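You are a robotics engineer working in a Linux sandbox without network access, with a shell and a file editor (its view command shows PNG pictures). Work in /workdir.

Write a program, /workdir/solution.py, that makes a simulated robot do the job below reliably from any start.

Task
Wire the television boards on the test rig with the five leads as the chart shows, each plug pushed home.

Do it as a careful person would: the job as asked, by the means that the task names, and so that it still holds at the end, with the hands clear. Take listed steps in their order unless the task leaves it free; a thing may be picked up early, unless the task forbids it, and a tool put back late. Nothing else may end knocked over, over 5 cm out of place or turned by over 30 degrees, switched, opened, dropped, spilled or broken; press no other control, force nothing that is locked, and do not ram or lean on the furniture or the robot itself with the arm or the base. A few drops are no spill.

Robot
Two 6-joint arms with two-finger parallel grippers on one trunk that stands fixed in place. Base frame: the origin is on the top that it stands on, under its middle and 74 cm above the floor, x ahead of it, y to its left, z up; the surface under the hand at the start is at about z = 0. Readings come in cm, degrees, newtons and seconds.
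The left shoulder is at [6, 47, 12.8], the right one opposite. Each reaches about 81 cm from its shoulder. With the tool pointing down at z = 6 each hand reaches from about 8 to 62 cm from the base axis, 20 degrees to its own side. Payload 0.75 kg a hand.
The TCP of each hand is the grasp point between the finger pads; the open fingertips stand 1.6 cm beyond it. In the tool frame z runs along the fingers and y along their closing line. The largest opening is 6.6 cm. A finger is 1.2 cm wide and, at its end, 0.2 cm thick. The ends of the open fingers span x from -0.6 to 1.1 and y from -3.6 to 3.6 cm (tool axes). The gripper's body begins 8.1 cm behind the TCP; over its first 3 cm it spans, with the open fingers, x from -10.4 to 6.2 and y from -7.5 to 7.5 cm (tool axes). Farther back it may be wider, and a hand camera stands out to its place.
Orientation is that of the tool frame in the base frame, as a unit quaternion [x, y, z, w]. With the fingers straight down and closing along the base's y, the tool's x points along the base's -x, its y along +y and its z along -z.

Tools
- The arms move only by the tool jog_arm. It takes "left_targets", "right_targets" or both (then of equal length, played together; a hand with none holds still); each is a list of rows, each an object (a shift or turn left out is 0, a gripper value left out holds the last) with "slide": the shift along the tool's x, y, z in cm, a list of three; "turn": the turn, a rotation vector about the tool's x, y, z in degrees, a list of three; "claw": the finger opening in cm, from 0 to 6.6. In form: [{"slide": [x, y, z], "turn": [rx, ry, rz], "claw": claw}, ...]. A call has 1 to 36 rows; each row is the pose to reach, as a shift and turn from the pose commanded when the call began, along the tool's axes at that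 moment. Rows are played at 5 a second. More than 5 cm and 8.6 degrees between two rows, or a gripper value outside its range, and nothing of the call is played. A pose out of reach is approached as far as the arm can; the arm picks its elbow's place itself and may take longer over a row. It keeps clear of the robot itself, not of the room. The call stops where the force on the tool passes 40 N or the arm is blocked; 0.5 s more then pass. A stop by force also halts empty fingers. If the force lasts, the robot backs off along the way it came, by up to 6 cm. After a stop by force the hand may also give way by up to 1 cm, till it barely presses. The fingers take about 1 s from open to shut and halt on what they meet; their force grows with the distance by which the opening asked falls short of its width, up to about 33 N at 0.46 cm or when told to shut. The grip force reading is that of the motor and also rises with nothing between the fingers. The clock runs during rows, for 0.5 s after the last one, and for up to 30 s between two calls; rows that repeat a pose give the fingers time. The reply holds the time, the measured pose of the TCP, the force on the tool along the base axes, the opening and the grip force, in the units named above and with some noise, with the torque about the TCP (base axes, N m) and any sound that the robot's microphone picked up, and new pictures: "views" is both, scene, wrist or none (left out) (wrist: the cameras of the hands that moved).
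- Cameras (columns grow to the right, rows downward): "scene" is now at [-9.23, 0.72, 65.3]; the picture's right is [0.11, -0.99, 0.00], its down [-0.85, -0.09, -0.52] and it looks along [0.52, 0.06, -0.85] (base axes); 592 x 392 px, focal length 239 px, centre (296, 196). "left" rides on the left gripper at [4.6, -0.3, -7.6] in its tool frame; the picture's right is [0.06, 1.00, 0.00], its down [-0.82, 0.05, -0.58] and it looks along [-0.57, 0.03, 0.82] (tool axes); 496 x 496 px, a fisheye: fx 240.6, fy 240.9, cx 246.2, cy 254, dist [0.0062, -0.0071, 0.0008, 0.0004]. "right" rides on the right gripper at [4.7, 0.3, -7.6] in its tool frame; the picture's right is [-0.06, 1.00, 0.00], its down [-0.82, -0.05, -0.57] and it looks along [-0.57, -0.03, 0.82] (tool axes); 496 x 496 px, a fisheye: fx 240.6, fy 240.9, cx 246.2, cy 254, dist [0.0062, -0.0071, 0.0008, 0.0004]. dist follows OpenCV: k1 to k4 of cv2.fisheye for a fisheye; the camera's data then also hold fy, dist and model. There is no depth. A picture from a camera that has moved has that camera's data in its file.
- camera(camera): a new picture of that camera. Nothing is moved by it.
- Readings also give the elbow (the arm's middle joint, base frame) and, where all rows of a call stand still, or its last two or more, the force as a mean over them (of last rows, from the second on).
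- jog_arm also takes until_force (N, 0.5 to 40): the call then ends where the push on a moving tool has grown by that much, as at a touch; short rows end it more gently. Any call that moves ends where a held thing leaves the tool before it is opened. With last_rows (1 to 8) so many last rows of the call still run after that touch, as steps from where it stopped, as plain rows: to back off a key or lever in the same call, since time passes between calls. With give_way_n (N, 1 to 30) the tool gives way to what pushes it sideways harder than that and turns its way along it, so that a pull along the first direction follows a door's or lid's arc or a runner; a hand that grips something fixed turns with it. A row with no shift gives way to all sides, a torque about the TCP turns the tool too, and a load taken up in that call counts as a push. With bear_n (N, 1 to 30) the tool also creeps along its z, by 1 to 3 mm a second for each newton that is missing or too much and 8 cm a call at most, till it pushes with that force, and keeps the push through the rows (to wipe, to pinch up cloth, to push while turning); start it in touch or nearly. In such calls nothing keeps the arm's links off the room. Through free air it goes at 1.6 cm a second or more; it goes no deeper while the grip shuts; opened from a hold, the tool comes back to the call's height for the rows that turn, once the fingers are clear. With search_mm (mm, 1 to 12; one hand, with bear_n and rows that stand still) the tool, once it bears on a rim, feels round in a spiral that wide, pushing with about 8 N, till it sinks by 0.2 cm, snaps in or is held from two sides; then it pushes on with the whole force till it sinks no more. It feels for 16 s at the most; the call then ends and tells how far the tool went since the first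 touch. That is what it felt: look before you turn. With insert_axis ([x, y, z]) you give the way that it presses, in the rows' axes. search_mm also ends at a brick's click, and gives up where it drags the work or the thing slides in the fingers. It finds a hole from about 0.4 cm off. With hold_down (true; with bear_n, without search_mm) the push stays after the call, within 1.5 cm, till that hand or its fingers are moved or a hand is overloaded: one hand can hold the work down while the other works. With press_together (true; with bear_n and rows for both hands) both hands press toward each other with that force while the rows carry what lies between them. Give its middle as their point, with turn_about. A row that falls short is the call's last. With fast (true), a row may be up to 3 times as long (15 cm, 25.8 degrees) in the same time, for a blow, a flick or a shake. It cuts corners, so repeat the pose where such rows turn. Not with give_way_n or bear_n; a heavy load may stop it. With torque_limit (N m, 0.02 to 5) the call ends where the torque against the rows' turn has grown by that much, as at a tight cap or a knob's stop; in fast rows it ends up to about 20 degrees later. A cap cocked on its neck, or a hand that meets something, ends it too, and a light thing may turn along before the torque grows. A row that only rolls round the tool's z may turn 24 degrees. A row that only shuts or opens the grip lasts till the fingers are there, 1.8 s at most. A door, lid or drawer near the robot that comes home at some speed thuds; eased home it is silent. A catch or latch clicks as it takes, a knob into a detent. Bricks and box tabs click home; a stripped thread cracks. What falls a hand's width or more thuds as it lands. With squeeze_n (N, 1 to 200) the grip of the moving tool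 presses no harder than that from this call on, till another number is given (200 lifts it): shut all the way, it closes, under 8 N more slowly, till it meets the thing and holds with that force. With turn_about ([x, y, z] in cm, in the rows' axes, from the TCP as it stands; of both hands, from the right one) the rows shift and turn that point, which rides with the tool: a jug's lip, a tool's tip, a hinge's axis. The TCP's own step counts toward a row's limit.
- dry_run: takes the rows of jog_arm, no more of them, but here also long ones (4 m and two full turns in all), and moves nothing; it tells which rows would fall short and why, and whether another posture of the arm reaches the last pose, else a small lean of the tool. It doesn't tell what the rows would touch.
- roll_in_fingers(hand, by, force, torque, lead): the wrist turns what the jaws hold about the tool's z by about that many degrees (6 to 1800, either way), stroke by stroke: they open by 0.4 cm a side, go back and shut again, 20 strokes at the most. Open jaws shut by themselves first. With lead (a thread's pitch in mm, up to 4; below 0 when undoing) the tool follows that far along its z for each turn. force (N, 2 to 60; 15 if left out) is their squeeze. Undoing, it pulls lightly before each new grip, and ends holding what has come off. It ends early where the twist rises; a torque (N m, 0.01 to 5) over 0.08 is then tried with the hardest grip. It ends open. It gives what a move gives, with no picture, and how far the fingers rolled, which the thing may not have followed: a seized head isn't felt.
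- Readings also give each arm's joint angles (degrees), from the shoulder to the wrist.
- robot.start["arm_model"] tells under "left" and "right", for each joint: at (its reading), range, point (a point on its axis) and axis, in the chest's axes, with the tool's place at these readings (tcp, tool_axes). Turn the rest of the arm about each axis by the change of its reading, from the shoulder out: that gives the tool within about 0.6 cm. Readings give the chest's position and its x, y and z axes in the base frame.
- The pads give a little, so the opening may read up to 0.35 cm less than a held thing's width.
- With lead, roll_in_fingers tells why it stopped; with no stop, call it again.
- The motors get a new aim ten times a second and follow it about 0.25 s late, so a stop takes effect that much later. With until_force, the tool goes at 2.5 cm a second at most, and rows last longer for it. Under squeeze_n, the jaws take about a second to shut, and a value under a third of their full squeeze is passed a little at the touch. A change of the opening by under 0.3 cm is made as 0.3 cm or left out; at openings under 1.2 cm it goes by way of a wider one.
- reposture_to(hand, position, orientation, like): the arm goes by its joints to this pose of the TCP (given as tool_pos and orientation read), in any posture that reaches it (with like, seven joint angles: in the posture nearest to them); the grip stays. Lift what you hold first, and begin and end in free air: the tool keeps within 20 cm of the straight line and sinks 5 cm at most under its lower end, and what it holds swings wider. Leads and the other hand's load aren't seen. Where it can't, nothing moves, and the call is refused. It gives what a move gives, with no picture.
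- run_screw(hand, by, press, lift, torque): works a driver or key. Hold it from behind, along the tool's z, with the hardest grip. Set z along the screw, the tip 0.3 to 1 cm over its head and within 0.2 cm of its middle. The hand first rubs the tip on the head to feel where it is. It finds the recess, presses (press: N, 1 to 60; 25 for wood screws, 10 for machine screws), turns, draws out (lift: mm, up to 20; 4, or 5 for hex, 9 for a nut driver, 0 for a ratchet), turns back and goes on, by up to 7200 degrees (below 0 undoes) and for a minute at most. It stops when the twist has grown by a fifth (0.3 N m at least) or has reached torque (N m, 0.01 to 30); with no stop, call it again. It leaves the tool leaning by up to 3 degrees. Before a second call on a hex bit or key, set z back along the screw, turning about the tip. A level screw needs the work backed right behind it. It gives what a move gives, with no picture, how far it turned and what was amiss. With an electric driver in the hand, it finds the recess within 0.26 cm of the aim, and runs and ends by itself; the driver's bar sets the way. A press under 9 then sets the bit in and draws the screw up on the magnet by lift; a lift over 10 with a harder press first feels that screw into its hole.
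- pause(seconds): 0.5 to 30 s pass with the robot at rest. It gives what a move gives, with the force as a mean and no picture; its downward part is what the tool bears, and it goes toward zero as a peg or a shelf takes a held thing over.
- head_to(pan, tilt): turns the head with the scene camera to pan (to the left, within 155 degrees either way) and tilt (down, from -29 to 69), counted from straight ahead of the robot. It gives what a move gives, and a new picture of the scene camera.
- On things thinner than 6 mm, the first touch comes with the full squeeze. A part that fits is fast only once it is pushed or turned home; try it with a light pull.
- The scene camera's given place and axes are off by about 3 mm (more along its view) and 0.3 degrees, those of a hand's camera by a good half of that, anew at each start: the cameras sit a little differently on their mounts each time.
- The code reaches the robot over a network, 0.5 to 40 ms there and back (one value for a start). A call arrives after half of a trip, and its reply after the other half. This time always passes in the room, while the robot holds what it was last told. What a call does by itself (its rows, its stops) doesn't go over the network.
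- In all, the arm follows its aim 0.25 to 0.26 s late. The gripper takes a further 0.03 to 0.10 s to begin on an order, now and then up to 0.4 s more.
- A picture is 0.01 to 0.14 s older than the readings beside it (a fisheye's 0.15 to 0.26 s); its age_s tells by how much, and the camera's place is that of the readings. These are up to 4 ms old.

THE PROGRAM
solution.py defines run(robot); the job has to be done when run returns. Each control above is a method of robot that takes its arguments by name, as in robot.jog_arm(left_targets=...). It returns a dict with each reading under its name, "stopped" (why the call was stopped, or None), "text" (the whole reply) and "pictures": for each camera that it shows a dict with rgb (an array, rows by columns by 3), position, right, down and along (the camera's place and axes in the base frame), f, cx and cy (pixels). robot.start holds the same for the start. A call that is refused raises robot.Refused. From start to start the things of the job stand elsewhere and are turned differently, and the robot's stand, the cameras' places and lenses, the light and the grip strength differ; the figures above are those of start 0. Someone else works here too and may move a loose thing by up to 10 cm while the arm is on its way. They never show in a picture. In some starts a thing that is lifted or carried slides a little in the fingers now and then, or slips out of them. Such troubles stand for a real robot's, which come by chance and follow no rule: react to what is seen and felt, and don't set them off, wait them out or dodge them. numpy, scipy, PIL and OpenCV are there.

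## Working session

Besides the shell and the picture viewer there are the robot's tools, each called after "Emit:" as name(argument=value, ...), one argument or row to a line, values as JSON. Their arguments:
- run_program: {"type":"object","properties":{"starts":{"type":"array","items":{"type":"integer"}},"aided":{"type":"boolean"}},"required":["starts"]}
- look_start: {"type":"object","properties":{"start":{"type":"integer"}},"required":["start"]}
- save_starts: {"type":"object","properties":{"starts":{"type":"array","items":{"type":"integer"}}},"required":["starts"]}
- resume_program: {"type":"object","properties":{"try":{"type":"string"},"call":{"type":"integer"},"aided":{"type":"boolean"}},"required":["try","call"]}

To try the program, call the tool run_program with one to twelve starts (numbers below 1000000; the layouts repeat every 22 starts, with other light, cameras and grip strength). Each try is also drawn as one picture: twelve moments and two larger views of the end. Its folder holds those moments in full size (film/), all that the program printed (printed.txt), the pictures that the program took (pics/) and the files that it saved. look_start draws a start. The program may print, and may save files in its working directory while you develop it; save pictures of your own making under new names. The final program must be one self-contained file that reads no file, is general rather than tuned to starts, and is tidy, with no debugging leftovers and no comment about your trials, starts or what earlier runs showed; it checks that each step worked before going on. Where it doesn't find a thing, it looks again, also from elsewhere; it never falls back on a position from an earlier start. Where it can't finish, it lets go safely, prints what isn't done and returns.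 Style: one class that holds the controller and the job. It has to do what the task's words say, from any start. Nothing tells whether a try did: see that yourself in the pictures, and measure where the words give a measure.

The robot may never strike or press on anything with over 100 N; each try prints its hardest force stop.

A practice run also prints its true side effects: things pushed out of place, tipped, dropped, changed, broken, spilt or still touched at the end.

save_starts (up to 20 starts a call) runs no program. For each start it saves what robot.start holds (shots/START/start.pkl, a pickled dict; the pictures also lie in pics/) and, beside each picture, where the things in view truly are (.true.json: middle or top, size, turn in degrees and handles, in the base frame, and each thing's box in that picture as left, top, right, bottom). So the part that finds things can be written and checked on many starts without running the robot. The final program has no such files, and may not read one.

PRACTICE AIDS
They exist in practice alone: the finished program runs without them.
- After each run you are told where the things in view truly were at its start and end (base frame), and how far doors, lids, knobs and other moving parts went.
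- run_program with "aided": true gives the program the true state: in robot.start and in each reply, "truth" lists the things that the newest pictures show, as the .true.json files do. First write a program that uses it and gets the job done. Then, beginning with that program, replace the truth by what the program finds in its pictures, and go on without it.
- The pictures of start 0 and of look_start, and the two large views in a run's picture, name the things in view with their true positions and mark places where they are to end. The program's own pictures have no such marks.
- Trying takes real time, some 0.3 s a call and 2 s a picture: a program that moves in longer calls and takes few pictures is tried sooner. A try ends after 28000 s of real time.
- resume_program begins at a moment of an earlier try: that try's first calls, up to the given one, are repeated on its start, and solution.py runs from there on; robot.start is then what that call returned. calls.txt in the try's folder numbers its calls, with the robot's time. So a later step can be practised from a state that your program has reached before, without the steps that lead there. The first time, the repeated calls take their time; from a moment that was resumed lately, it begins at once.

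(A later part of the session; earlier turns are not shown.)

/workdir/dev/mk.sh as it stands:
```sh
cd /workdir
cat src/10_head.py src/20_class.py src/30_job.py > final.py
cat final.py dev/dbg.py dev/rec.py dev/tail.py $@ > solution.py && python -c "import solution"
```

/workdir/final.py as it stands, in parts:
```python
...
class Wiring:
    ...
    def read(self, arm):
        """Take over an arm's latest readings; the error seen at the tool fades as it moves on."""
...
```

```bash
cd /workdir && cat src/30_job.py
```

```text
    def look_from(self, tool):
        """The nearer hand's view from a pose, or from as near to it as that arm reaches; None if it doesn't get there."""
        arm = max(self.arms.values(), key=lambda arm: self.slack(arm, tool))
        toward = unit((apply(self.to_rig, arm.points[0]) - tool[:3, 3]) * (1, 1, 0))
        tool = pose(toward * max(3 - self.slack(arm, tool), 0)) @ tool
        self.make_room(arm)
        above = pose((0, 0, max(TRAVEL_Z - tool[2, 3], 0))) @ tool
        if not self.can_reach(arm, tool) or not self.go(arm, above, tool, within=1, pace=4, hold=3, claw=OPEN):
            return None
        view = self.look(arm)
        self.sight_rig(arm, view)
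        return view

    def free_sockets(self, colour):
        return [socket for socket in self.chart[colour] if socket not in self.plugged]

    def note_plugs(self, view):
        """Take over the loose plugs that a view from above shows, as if they lay flat on the table."""
        centre = view.camera[:2, 3] + (1.5, 0)
        homes = [home_pose(socket) for socket in self.plugged]
        for colour in filter(self.free_sockets, self.chart):
            seen = [fit for fit in spot_plugs(view, colour, centre, 19)
                    if not any(shows_as(view, fit.pose, home) for home in homes)]
            for fit in seen:
                fit.pose = pose(at_height(view, fit.pose[:3, 3], BODY_HALF_HEIGHT), (0, 0, heading(fit.pose)))
            earlier = [fit for fit in self.loose[colour] if all(apart(fit.pose, new.pose) > 2 for new in seen)]
            self.loose[colour] = sorted(seen + earlier, key=lambda fit: -fit.merit)[:len(self.free_sockets(colour))]

    def note_stray(self, colour, views):
        """Take over the best fit that the views give of a further plug up on the rig or in the air before it."""
        known = [fit.pose for fit in self.loose[colour]]
        known += [home_pose(socket) for socket in self.chart[colour] if socket in self.plugged]
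        seen = [fit for view in views for fit in spot_plugs(view, colour, (-8, view.camera[1, 3]), 11, RIG_TOP)
                if fit.count >= 30 and fit.share > 0.8 and not any(shows_as(view, fit.pose, plug) for plug in known)]
        self.loose[colour] += sorted(seen, key=lambda fit: -fit.merit)[:1]

    def survey(self, colour, ys=()):
        """Look over the table around these places and a lead's last known ones, and on till its loose plugs are found."""
        ys = [*ys, *self.last_seen.get(colour, ())] or [SOCKET_Y[socket] for socket in self.chart[colour]]
        count = int(np.ptp(ys) // 26) + 1
        needed = [(-6, y) for y in np.linspace(min(ys), max(ys), 2 * count + 1)[1::2]]
        further = [(x, np.clip(np.mean(ys) + aside, -42, 46))
                   for x, aside in ((-2, 8), (-2, -8), (-12, 0), (-6, 22), (-6, -22), (-12, 18), (-12, -18))]
        self.loose, views = {colour: [] for colour in self.chart}, []
        for number, place in enumerate(needed + further):
            if number >= len(needed) and len(self.loose[colour]) == len(self.free_sockets(colour)):
                break
            view = self.look_from(hand_pose((*place, SURVEY_Z), tilt=0))
            if view:
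                views.append(view)
                self.note_plugs(view)
        if len(self.loose[colour]) < len(self.free_sockets(colour)):
            self.note_stray(colour, views)
        self.last_seen.update({lead: [fit.pose[1, 3] for fit in fits] for lead, fits in self.loose.items() if fits})
        return sorted((fit.pose for fit in self.loose[colour]), key=lambda plug: -plug[1, 3])

    def sight_seated(self, view, socket):
        """The fit of the plug in a socket, with whether it is there at all and whether it is home."""
        fits = [fit_plug(view, self.plugged[socket], home_pose(socket) @ pose((-out, 0, 0)), (0.3, 0.06, 0.06, 2, 4, 4),
                         seated=True, span=4) for out in (0, 0.5)]
        fit = max(fits, key=lambda fit: fit.count)
        fit.good = fit.count >= 12 and fit.share > 0.6
        fit.home = fit.good and fit.pose[0, 3] > HOME_X - 0.13 and abs(heading(fit.pose)) < 5 * DEG
        return fit

    def inspect(self, sockets, view=None):
        """Strike off those of the plugged sockets whose plug is not seen to be home, not from close by either."""
        for socket in sockets:
            near = view is not None and abs(view.camera[1, 3] - SOCKET_Y[socket]) < 9
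            fit = self.sight_seated(view, socket) if near else None
            for aside in (-3, 1):
                if fit is None or not fit.home:
                    view = self.look_from(hand_pose((-2.5, SOCKET_Y[socket] + aside, 10)))
                    fit = self.sight_seated(view, socket) if view else fit
            if fit is not None and not fit.home:
                colour = self.plugged.pop(socket)
                print(f"The {colour} plug is not home in socket {socket + 1}.")
                if fit.good:
                    self.unseated[socket] = fit.pose

    # ------------------------------------------------------------ one plug

    def crowding(self, tool, opening):
        """How deep the fingers at this pose would reach into the rig or into a plug that is home."""
        back, heel, toe, front = np.array(FINGER_OUTLINE[:4])
        edges = np.r_[np.linspace(toe, front, 12), np.linspace(heel, back, 8)]
        outer = edges + np.outer(0.25 + 0.35 * (heel[2] - edges[:, 2]), (0, 1, 0))
        points = apply(tool, np.concatenate([finger_points(np.r_[edges, outer], opening, side) for side in (-1, 1)]))
        boxes = [((-0.2, RIG_ENDS[0], -1), (20, RIG_ENDS[1], 4.9))]
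        boxes += [((-3.6, SOCKET_Y[socket] - 1, 3), (0, SOCKET_Y[socket] + 1, 4.6)) for socket in self.plugged]
        return max(np.minimum(points - low, high - points).min(1).max(initial=0) for low, high in boxes)

    def plan_grip(self, colour, plug, goal, by_neck=False):
        """The arm and the grip that suit a plug both where it is and at its goal, with the arm made ready.

        A grip is the tool's pose in the plug's frame, the width of what it takes, and the
        distances before the plug from which the fingers may plough their way to it.
        """
        x, width, ploughs = (NECK_X, NECK_WIDTH, ()) if by_neck else (0, BODY_WIDTH[colour], (2.4, 1.2, -2.6))
        options = []
        for arm in self.arms.values():
            for tilt in (15, 25, 5, 33):
                tool = pose((x, 0, 0)) @ grip_pose(tilt * DEG)
                slack = min(self.slack(arm, place @ tool) for place in (plug, goal))
                cost = 2 * max(2.5 - slack, 0) + abs(tilt - 15) / 12 - slack / 50
                if slack > 0.2:
                    options.append((cost + 6 * self.crowding(plug @ tool, width + LEEWAY), arm, tool))
        for _, arm, tool in sorted(options, key=lambda option: option[0]):
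            self.make_room(arm)
            if self.can_reach(arm, plug @ tool @ pose((0, 0, -5.5)), plug @ tool):
                return arm, SimpleNamespace(tool=tool, width=width, ploughs=ploughs)
        return None, None

    def find_again(self, arm, colour, plug, within):
        """A plug's pose as the hand that is over it sees it, and that view; no pose if it isn't near the given one."""
        view = self.look(arm)
        self.sight_rig(arm, view)
        seated = any(in_socket(plug, socket) for socket in self.chart[colour])
        fits = []
        for level in () if seated else sorted(LIES, key=lambda level: abs(plug[2, 3] - 0.7 - level)):
            fits = fits or [fit for fit in spot_plugs(view, colour, plug[:2, 3], within + 3, level)
                            if apart(fit.pose, plug) < within]
        kept = fit_plug(view, colour, plug, (0.3, 0.3, 0.2, 5, 5, 5), seated, span=8)
        if kept.count >= 16 and kept.share > 0.7 and kept.share > max((fit.share + 0.05 for fit in fits), default=0):
            return kept.pose, view
        return min((fit.pose for fit in fits), key=lambda found: apart(found, plug), default=None), view

    def pick(self, arm, colour, plug, grip):
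        """Take a plug with this grip, looking again on the way down.

        Where something lies in the fingers' way and there is room before the plug, they
        come down before or behind it instead and plough along it.
        """
        opening = grip.width + LEEWAY

        def over(height, aside=0.0, ahead=0.0):
            deeper = pose((0, 0, -np.clip(plug[2, 3] - BODY_HALF_HEIGHT, 0, 0.3)))
            tool = deeper @ squared(plug) @ pose((ahead, 0, 0)) @ grip.tool
            return off_the_table(tool, opening) @ pose((0, aside, -height))

        above = hand_pose((*over(5.5)[:2, 3], TRAVEL_Z - 2), heading(plug))
        if not self.go(arm, above, over(5.5), within=0.3, hold=3, claw=OPEN):
            return False
        plug, view = self.find_again(arm, colour, plug, 2.5)
        if plug is None or self.crowding(plug @ grip.tool, opening) > 0.75:
            return False
        hanging = {lead for socket, lead in self.plugged.items() if abs(SOCKET_Y[socket] - plug[1, 3]) < 10} - {colour}
        aside = way_past_cords(view, plug, hanging, opening)
        self.grip(arm, opening)
        way_down = [over(5, aside), over(2, aside)]
        for ahead in (0, *grip.ploughs):
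            if ahead and self.crowding(over(0, ahead=abs(ahead)), opening) > 0:
                continue
            if not self.go(arm, *way_down, over(2), within=0.3, pace=1.2, hold=3):
                return False
            way_down, (plug, _) = [], self.find_again(arm, colour, plug, 1.2)
            if plug is None or not self.go(arm, *[over(1.6, ahead=ahead)] * bool(ahead), over(1.1, ahead=ahead), pace=0.8):
                return False
            if ahead:
                self.move(arm, over(0.15, ahead=ahead), over(0.15), pace=0.4, hold=3)
            if self.set_down(arm, over(0)):
                arm.held, arm.held_width = centred(inverse(self.tool(arm)) @ plug), grip.width
                self.grip(arm, 0.0)
                if self.holds(arm):
                    return True
                arm.held = None
                self.grip(arm, opening)
        return False

    def set_down(self, arm, goal):
        """Lower the fingers by steps to a pose at the table without bearing on it; False if they stay short of the pose."""
        for height in (0.26, 0.13, 0, 0, 0):
            self.move(arm, pose((0, 0, height)) @ goal, pace=0.4, hold=3)
            miss = np.abs(twist(inverse(goal) @ self.tool(arm))[:3])
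            if self.readings.get(arm.hand + "_mean force", self.readings[arm.hand + "_force"])[2] > 7:
                self.move(arm, pose((0, 0, 0.03)) @ self.tool(arm), hold=3)
                break
            if arm.halted or (miss < (0.3, 0.3, 0.08)).all():
                break
        return (miss < (0.5, 0.5, 0.43)).all()

    def holds(self, arm):
        return arm.held is not None and -0.33 < arm.opening - arm.held_width < 0.12

    def sight_plug(self, arm, view, colour):
        """Correct how the plug sits in the fingers, which it may have slid in; the fit is good if it sits well."""
        tool = view.camera @ inverse(arm.mount)
        guess = tool @ arm.held
        fit = fit_plug(view, colour, guess, (0.15, 0.04, 0.1, 1, 2, 1.2), span=6)
        if fit.share < 0.87:
            slides = [pose((0, 0, z), (0, pitch * DEG, 0)) for z in (-0.3, 0.1) for pitch in (-14, 0, 14)]
            fits = [fit_plug(view, colour, guess @ slide, (0.5, 0.04, 0.25, 1, 7, 1.2), span=22) for slide in slides]
            fit = max([fit, *fits], key=lambda each: each.share + 0.08 * (each is fit))
        fit.good = fit.count >= 12 and fit.share > 0.6
        if fit.good:
            arm.held = inverse(tool) @ fit.pose
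            heel, toe = apply(inverse(arm.held), (FINGER_HEEL, FINGER_TOE))
            fit.good = -0.2 < toe[0] < 0.85 and heel[2] < 0.05 and -5 * DEG < np.arcsin(arm.held[2, 0]) < 40 * DEG
        return fit

    def tip(self, arm, socket):
        """Where the held plug's tip is, counted from the middle of a socket's mouth."""
        return apply(self.tool(arm) @ arm.held, (TIP_END, 0, 0)) - (FACE_X, SOCKET_Y[socket], MOUTH_Z)

    def tool_for(self, arm, socket, tip):
        """The tool's pose that has the held plug in line with a socket and its tip at this place."""
        return pose(np.add(tip, (FACE_X - TIP_END, SOCKET_Y[socket], MOUTH_Z))) @ inverse(arm.held)

    def carry(self, arm, goal, height):
        """Lift the held plug to a height, take it over a goal and lower it there; False if it is lost on the way."""
        plug = self.tool(arm) @ arm.held
        lifted, above = (pose((min(place[0, 3] - 0.8, -5.5), place[1, 3], height), (0, 0, heading(place)))
                         for place in (plug, goal))
        for places, pace in (([lifted], 1.2), ([above, goal], 1.6)):
            self.go(arm, *(place @ inverse(arm.held) for place in places), within=0.6, tries=1, pace=pace)
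            if arm.halted or not self.holds(arm):
                return False
        return True

    def insert(self, arm, colour, socket):
        """Line the plug up with a socket by sight and push it home; each new try aims a little differently."""
        for bias in ((0, 0), (0, -0.03), (0.08, 0), (-0.08, 0), (0, 0.08), (0, -0.1)):
            self.go(arm, self.tool_for(arm, socket, (-STAND_OFF, *bias)), within=0.2, pace=0.8, hold=3)
            if not self.holds(arm):
                return False
            view = self.look(arm)
            self.sight_rig(arm, view)
            if not self.sight_plug(arm, view, colour).good:
                print(f"The {colour} plug does not sit well in the fingers.")
                return False
            self.go(arm, self.tool_for(arm, socket, (-0.5, *bias)), within=0.12, pace=0.4, hold=3)
            self.sight_rig(arm, self.look(arm))
            depth = self.centre(arm, socket, bias)
            if depth > -0.17 and self.press(arm, socket, bias):
                return True
            print(f"The {colour} plug did not snap into socket {socket + 1}.")
            self.correct_by_touch(arm, depth)
        return False

    def centre(self, arm, socket, bias):
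        """Set the tip on a socket's mouth and edge it into the middle under a light push; how deep it then seems to be."""
        self.move(arm, self.tool_for(arm, socket, (0.03, *bias)), pace=0.2, hold=3)
        push = np.zeros(3)
        for step in range(7):
            depth, *miss = self.tip(arm, socket) - (0, *bias)
            if depth > 0.2 or step > 1 and depth < -0.17 or push[0] and abs(miss[0]) < 0.09 and abs(miss[1]) < 0.07:
                break
            push = np.r_[2.0 if depth > -0.1 or step else 0.0, push[1:] - (push[0] > 0) * np.multiply(miss, (4, 8))]
            self.move(arm, self.tool_for(arm, socket, (max(depth, -0.02) + 0.05, *bias)), push=push, hold=3)
        return depth

    def correct_by_touch(self, arm, depth):
        """The tip met the socket's face at this seeming depth, so the plug is misjudged along the line of sight."""
        sight = apply(arm.held, (TIP_END, 0, 0)) - arm.mount[:3, 3]
        arm.held = pose(-0.8 * np.clip(depth, -0.45, 0.3) * sight / (sight @ arm.held[:3, 0])) @ arm.held

    def press(self, arm, socket, bias):
        """Push ever harder, along the line from the pads to the tip, until the plug snaps home or begins to slip."""
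        known, line = len(self.heard), bias
        pads = (BODY_HALF_HEIGHT + apply(inverse(arm.held), (FINGER_HEEL, FINGER_TOE))[:, 2].mean()) / 2
        for force in (5, 9, 13, 17, 21, 25, 29, 33):
            depth, *across = self.tip(arm, socket)
            if depth < 0.13 and force > 21 or depth > 0.9 or np.abs(np.subtract(across, bias)).max() > 0.35:
                break
            line = across if 0.13 < depth < 0.25 else line
            push = force * np.array([1, 0, -pads / TIP_END])
            self.move(arm, self.tool_for(arm, socket, (depth + 0.06, *line)), push=push, hold=3)
            if arm.halted or "snap" in self.heard[known:]:
                break
        self.move(arm, self.tool(arm), hold=3)
        return "snap" in self.heard[known:]

    def let_go(self, arm):
        """Open the fingers a little and draw them back."""
        self.grip(arm, arm.held_width + LEEWAY)
        arm.held = None
        self.move(arm, self.tool(arm) @ pose((0, 0, -4)), pace=1.2, hold=3)

    def lay_down(self, arm, colour, place):
        """Put the held plug on the table at a flat pose and let go."""
        if self.holds(arm):
            plug = self.tool(arm) @ arm.held
            low, high = sorted((plug[1, 3], place[1, 3]))
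            over_cords = any(low - 2 < SOCKET_Y[socket] < high + 2 for socket in self.plugged)
            self.carry(arm, pose((0, 0, 0.3)) @ place, CARRY_Z if over_cords else max(plug[2, 3], 2.0))
        if not self.holds(arm):
            print(f"The {colour} plug has slipped out of the fingers.")
        self.last_seen[colour] = [*self.last_seen.get(colour, ()), self.tool(arm)[1, 3]]
        self.let_go(arm)

    def free_place(self, colour, near, bounds=(-45, 50)):
        """The flat pose on the table nearest to a given one, its y within bounds, that is clear of the other leads."""
        others = [[fit.pose for fit in fits] for lead, fits in self.loose.items() if lead != colour]
        bases = [self.to_rig @ pose(arm.points[0]) for arm in self.arms.values()]

        def cost(place):
            crowded = sum(6 * max(4.5 - apart(place, plug), 0) for plugs in others for plug in plugs)
            crowded += sum(15 * in_loop(place[:3, 3], plugs) for plugs in others)
            crowded += sum(4 * max(CORD_ROOM - abs(place[1, 3] - SOCKET_Y[socket]), 0) for socket in self.plugged)
            crowded += sum(10 * max(BASE_ROOM - apart(place, base), 0) for base in bases)
            return apart(place, near) + crowded

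        xs, ys = np.arange(-13, -5), np.clip(np.clip(near[1, 3], *bounds) + np.arange(-8, 9), *bounds)
        return min((pose((x, y, BODY_HALF_HEIGHT), (0, 0, heading(near))) for x in xs for y in ys), key=cost)

    # ------------------------------------------------------------ one lead

    def in_the_way(self, colour, plugs):
        """A later lead with a plug on this one's loop or where a lead will hang over it, and the ys to keep it from.

        Moving a plug would drape its cord over a plug that lies beside that cord, so this waits if it can.
        """
        order = list(self.chart)
        for other in order[order.index(colour) + 1:]:
            taken = [SOCKET_Y[socket] for lead in order[:order.index(other)] for socket in self.chart[lead]]
            for fit in self.loose[other] if self.tries["aside", other] < 4 else ():
                x, y, _ = fit.pose[:3, 3]
                beside_cord = any(apart(fit.pose @ pose((-6, 0, 0)), plug) < 4 for plug in plugs)
                span = [SOCKET_Y[socket] for socket in self.chart[colour]] if beside_cord else taken
                if in_loop((x, y), plugs):
                    if lies_over(fit.view, other, fit.pose, colour):
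                        return other, taken + [plug[1, 3] for plug in plugs]
                elif x > -LOOP_LENGTH - 4 and min(span) - CORD_ROOM + 1.5 < y < max(span) + CORD_ROOM - 1.5:
                    return other, taken
        return None

    def lay_aside(self, colour, ys):
        """Move one plug of a lead out beyond these ys: the outer one first, if the inner one would crowd it."""
        self.tries["aside", colour] += 1
        plugs = self.survey(colour)
        if not plugs:
            return
        side = 1 if np.mean([plug[1, 3] for plug in plugs]) > (min(ys) + max(ys)) / 2 else -1
        limit = (max(ys) if side > 0 else min(ys)) + side * CORD_ROOM
        outer, inner = plugs[::side][0], plugs[::side][-1]
        moves = [(inner, limit)]
        if outer is not inner and side * (outer[1, 3] - limit) < 4:
            moves.insert(0, (outer, limit + side * 6))
        for plug, y in moves:
            place = self.free_place(colour, pose(plug[:3, 3], (0, 0, side * 15 * DEG)), sorted((y, y + side * 8)))
            if self.shift(colour, plug, place):
                return

    def neighbour(self, plug):
        """The lead and the pose of a loose plug that lies against this one; None if there is none."""
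        return next(((lead, fit.pose) for lead, fits in self.loose.items() for fit in fits
                     if 0 < apart(fit.pose, plug) < 3.3), None)

    def free_up(self, colour, plug):
        """Draw a plug into the open by its neck; of two that lie together the rear one, and away from the other."""
        self.tries["free", colour] += 1
        other, beside = self.neighbour(plug) or (colour, plug)
        if (inverse(plug) @ beside)[0, 3] < 0:
            colour, plug, beside = other, beside, plug
        aside = 0 if beside is plug else np.copysign(7, (inverse(beside) @ plug)[1, 3])
        near = pose(apply(beside, (-3, aside, 0)), (0, 0, np.clip(heading(plug), -40 * DEG, 40 * DEG)))
        self.shift(colour, plug, self.free_place(colour, near), by_neck=True)

    def shift(self, colour, plug, place, by_neck=False):
        """Try to move a loose plug to another place on the table; False if neither hand reaches both."""
        arm, grip = self.plan_grip(colour, plug, place, by_neck)
        if arm and self.pick(arm, colour, plug, grip):
            self.lay_down(arm, colour, place)
        elif arm and not by_neck:
            self.free_up(colour, plug)
        return arm is not None

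    def pairings(self, colour, plugs):
        """A lead's loose plugs with their sockets; first the one that leaves the other plug trailing behind it."""
        free = self.free_sockets(colour)
        if len(plugs) < len(free):
            return [(plug, min(free, key=lambda socket: abs(SOCKET_Y[socket] - plug[1, 3]))) for plug in plugs]
        pairs = sorted(zip(plugs, free, (1, -1)), key=lambda pair: pair[2] * (pair[0][1, 3] - SOCKET_Y[pair[1]]))
        return [pair[:2] for pair in pairs]

    def plug_in(self, colour, plug, socket):
        """Try to take a plug to its socket and push it home; False if neither hand reaches both.

        A plug that doesn't go in is laid down again, and one that does is looked at once more.
        """
        arm, grip = self.plan_grip(colour, plug, home_pose(socket))
        if not arm:
            return False
        at_socket = in_socket(plug, socket)
        before = pose((-3.4, 0, 0.6)) @ home_pose(socket)
        if not self.pick(arm, colour, plug, grip):
            if not at_socket:
                self.free_up(colour, plug)
        elif (at_socket or self.carry(arm, before, CARRY_Z)) and self.insert(arm, colour, socket):
            self.plugged[socket] = colour
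            self.last_seen[colour] = [y for y in self.last_seen.get(colour, ()) if abs(y - plug[1, 3]) > 1]
            self.let_go(arm)
            view = self.look(arm)
            self.sight_rig(arm, view)
            self.inspect([socket], view)
        else:
            self.lay_down(arm, colour, self.free_place(colour, pose(self.tool(arm)[:3, 3] - (5, 0, 0))))
        return True

    def advance(self, colour):
        """Do the next thing that a lead needs: make room for it, plug in one of its ends, or bring one within reach."""
        for socket in self.free_sockets(colour):
            if socket in self.unseated:
                self.tries[colour] += 1
                self.plug_in(colour, self.unseated.pop(socket), socket)
                return
        plugs = self.survey(colour, [SOCKET_Y[socket] for socket in self.free_sockets(colour)])
        awkward = [plug for plug in plugs if plug[2, 3] > 3 or self.neighbour(plug)]
        if awkward and self.tries["free", colour] < 3:
            self.free_up(colour, awkward[0])
            return
        obstacle = self.in_the_way(colour, plugs)
        if obstacle:
            self.lay_aside(*obstacle)
            return
        self.tries[colour] += 1
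        pairs = self.pairings(colour, plugs)[::1 if self.tries[colour] % 3 else -1]
        if not any(self.plug_in(colour, plug, socket) for plug, socket in pairs):
            for plug, socket in pairs:
                nearer = np.clip(SOCKET_Y[socket], plug[1, 3] - 12, plug[1, 3] + 12)
                if self.shift(colour, plug, self.free_place(colour, pose((-9, nearer, 0)))):
                    return

    # ------------------------------------------------------------ the job

    def prepare(self):
        """Park the arms, measure the hand cameras, find the rig and read the chart; False if these can't be made out."""
        for arm in self.arms.values():
            self.park(arm)
            self.calibrate_mount(arm)
        for head in (None, (0, 48), (-10, 52), (10, 44)):
            reply = self.robot.camera(camera="scene") if head is None else self.robot.head_to(pan=head[0], tilt=head[1])
            picture = reply["pictures"]["scene"]
            view = make_view(picture, camera_pose(picture), lens_mask(picture))
            rig = find_rig(view)
            if rig is None:
                continue
            view.camera = inverse(rig) @ view.camera
            chart = read_chart(view)
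            if chart:
                self.to_rig = inverse(rig)
                self.chart = {colour: chart[colour] for colour in sorted(chart, key=lambda colour: -chart[colour][0])}
                for colour in chart:
                    seen = find_plugs(view, colour, np.arange(-24, 7, 0.2), np.arange(-45, 48, 0.2))[:2]
                    self.last_seen[colour] = [plug[1, 3] for _, plug in seen if apart(plug, seen[0][1]) < 22]
                return True
        return False

    def wire(self, most):
        """Wire the leads, inner ones before those that span them, till all are seen home or have had so many tries."""
        inspected = False
        while True:
            open_leads = [colour for colour in self.chart if self.free_sockets(colour) and self.tries[colour] < most]
            if "pop" in self.heard or not open_leads and not inspected:
                self.heard, inspected = "", True
                self.inspect(sorted(self.plugged))
            elif open_leads:
                self.advance(open_leads[0])
                inspected = False
            else:
                return

    def run(self):
        if not self.prepare():
            print("Not done: the rig or its chart could not be made out; nothing was wired.")
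            return
        for most in (7, 12):
            if len(self.plugged) < len(SOCKET_Y):
                self.wire(most)
        for arm in self.arms.values():
            self.park(arm)
        missing = [f"{colour} plug in socket {socket + 1}" for colour in self.chart for socket in self.free_sockets(colour)]
        print("Not done: " + ", ".join(missing) if missing else "All five leads are plugged home.")


def run(robot):
    Wiring(robot).run()
```

```bash
cd /workdir && sed -n 336,410p src/10_head.py
```

```text
        return rows >= 0
    return np.hypot(columns - picture["cx"], rows - picture["cy"]) < 255


def hand_mask(picture, mount, opening, margin=2):
    """The pixels of a hand camera that the hand itself leaves free."""
    covered = np.zeros(picture["rgb"].shape[:2], np.uint8)
    for side in (-1, 1):
        corners = finger_points(FINGER_OUTLINE, opening, side)
        outline = np.linspace(corners, np.roll(corners, -1, 0), 12, axis=1).reshape(-1, 3)
        cv2.fillPoly(covered, [project(picture, apply(inverse(mount), outline)).round().astype(np.int32)], 1)
    around = np.linspace(-9, 9, 25)[:, None] * (0, 1, 0) + (-2.3, 0, -6.3)
    rim = project(picture, apply(inverse(mount), around)).round().astype(np.int32)
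    cv2.fillPoly(covered, [np.r_[rim, rim[::-1] + (0, 400)].astype(np.int32)], 1)
    covered = cv2.dilate(covered, cv2.getStructuringElement(cv2.MORPH_ELLIPSE, (2 * margin + 1,) * 2))
    return lens_mask(picture) & (covered == 0)


def plug_mask(picture, to_camera):
    """The pixels that a plug and the first piece of its cord may cover."""
    corners = [(x, y, z) for x in (-3, 1.1) for y in (-0.95, 0.95) for z in (-0.6, 0.6)]
    corners += [(TIP_END + 0.15, y, 0.35) for y in (-0.7, 0.7)]
    covered = np.zeros(picture["rgb"].shape[:2], np.uint8)
    cv2.fillConvexPoly(covered, cv2.convexHull(project(picture, apply(to_camera, corners)).round().astype(np.int32)), 1)
    return covered > 0


# ---------------------------------------------------------------- fitting a model to a picture

def behind_boxes(points, eye, boxes):
    """Which points some box hides from the eye."""
    if not len(boxes):
        return np.zeros(len(points), bool)
    toward = eye - points
    toward = np.where(np.abs(toward) < 1e-9, 1e-9, toward)[:, None]
    low, high = (boxes[:, 0] + 0.02 - points[:, None]) / toward, (boxes[:, 1] - 0.02 - points[:, None]) / toward
    enter, leave = np.minimum(low, high).max(2), np.maximum(low, high).min(2)
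    return ((leave > enter) & (leave > 0) & (enter < 1)).any(1)


def visible_edges(view, model, to_camera, clear):
    """The model's edge points in sight: index, pixel, normal toward the brighter side, and whether that side is known."""
    eye = inverse(to_camera)[:3, 3]
    facing = np.einsum("nij,nj->ni", model.faces, unit(eye - model.points))
    pixels = project(view.picture, apply(to_camera, model.points))
    cell = pixels.round().astype(int)
    inside = ((cell >= 4) & (cell < np.array(clear.shape[::-1]) - 4)).all(1)
    index = np.flatnonzero(inside & (facing.max(1) > 0.08))
    index = index[clear[cell[index, 1], cell[index, 0]]]
    index = index[~behind_boxes(model.points[index], eye, model.boxes)]
    points, pixels = model.points[index], pixels[index]
    along = project(view.picture, apply(to_camera, points + 0.01 * model.along[index])) - pixels
    inward = project(view.picture, apply(to_camera, points + 0.01 * model.inward[index])) - pixels
    normals = unit(along[:, ::-1] * (1, -1))
    normals *= np.where((normals * inward).sum(1) < 0, -1, 1)[:, None]
    return index, pixels, normals, facing[index].min(1) < 0.12


def edge_offsets(channels, which, pixels, normals, signed, reach):
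    """For each point, how far along its normal the nearest clear edge lies, and that edge's slope."""
    steps = np.arange(-reach - 3, reach + 3.01, 0.5)
    sideways = np.linspace(-1.8, 1.8, 4)[None, None, :, None] * (normals[:, ::-1] * (1, -1))[:, None, None]
    grid = (pixels[:, None, None] + steps[None, :, None, None] * normals[:, None, None] + sideways)
    profiles = np.array([sample(image, grid.reshape(len(pixels), -1, 2), cv2.INTER_CUBIC) for image in channels])
    rows = np.arange(len(pixels))
    profiles = profiles[np.where(signed, which, 0), rows].reshape(len(pixels), len(steps), -1).mean(2)
    slope = 2 * gaussian_filter1d(profiles, 1.6, axis=1, order=1)
    slope = np.where(signed[:, None], slope, np.abs(slope))
    middle = slope[:, 1:-1]
    peaks = (middle >= slope[:, :-2]) & (middle > slope[:, 2:]) & (np.abs(steps[1:-1]) <= reach) & (middle > 0)
    merit = np.where(peaks, np.sqrt(np.abs(middle)) * np.exp(-(steps[1:-1] / reach) ** 2), 0)
    best = merit.argmax(1) + 1
    before, peak, after = slope[rows, best - 1], slope[rows, best], slope[rows, best + 1]
    offsets = steps[best] + 0.25 * (before - after) / np.minimum(before - 2 * peak + after, -1e-6)
    found = merit.max(1) > 0
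```

```bash
cd /workdir && sh dev/mk.sh && cp final.py solution.py && cp final.py dev/final_036.py && rm -rf dev/src_036 && cp -r src dev/src_036 && awk 'length>124{print FILENAME": "FNR": "length}' solution.py; python -m pyflakes solution.py 2>&1 | head; python - <<'E'
import ast,re,collections
s=open('solution.py').read()
t=ast.parse(s)
names=[n.name for n in ast.walk(t) if isinstance(n,(ast.FunctionDef,ast.ClassDef))]
for n in t.body:
    if isinstance(n,ast.Assign):
        for x in n.targets:
            names+= [y.id for y in ast.walk(x) if isinstance(y,ast.Name)]
for n in names:
    c=len(re.findall(r'\b'+n+r'\b',s))
    if c<2: print('unused',n)
print(len(s.splitlines()), 'truth' in s, 'open(' in s)
print([(n,n%22) for n in range(70014,70040)])
E
```

```text
python3.13: No module named pyflakes
unused __init__
1386 False False
[(70014, 10), (70015, 11), (70016, 12), (70017, 13), (70018, 14), (70019, 15), (70020, 16), (70021, 17), (70022, 18), (70023, 19), (70024, 20), (70025, 21), (70026, 0), (70027, 1), (70028, 2), (70029, 3), (70030, 4), (70031, 5), (70032, 6), (70033, 7), (70034, 8), (70035, 9), (70036, 10), (70037, 11), (70038, 12), (70039, 13)]
```

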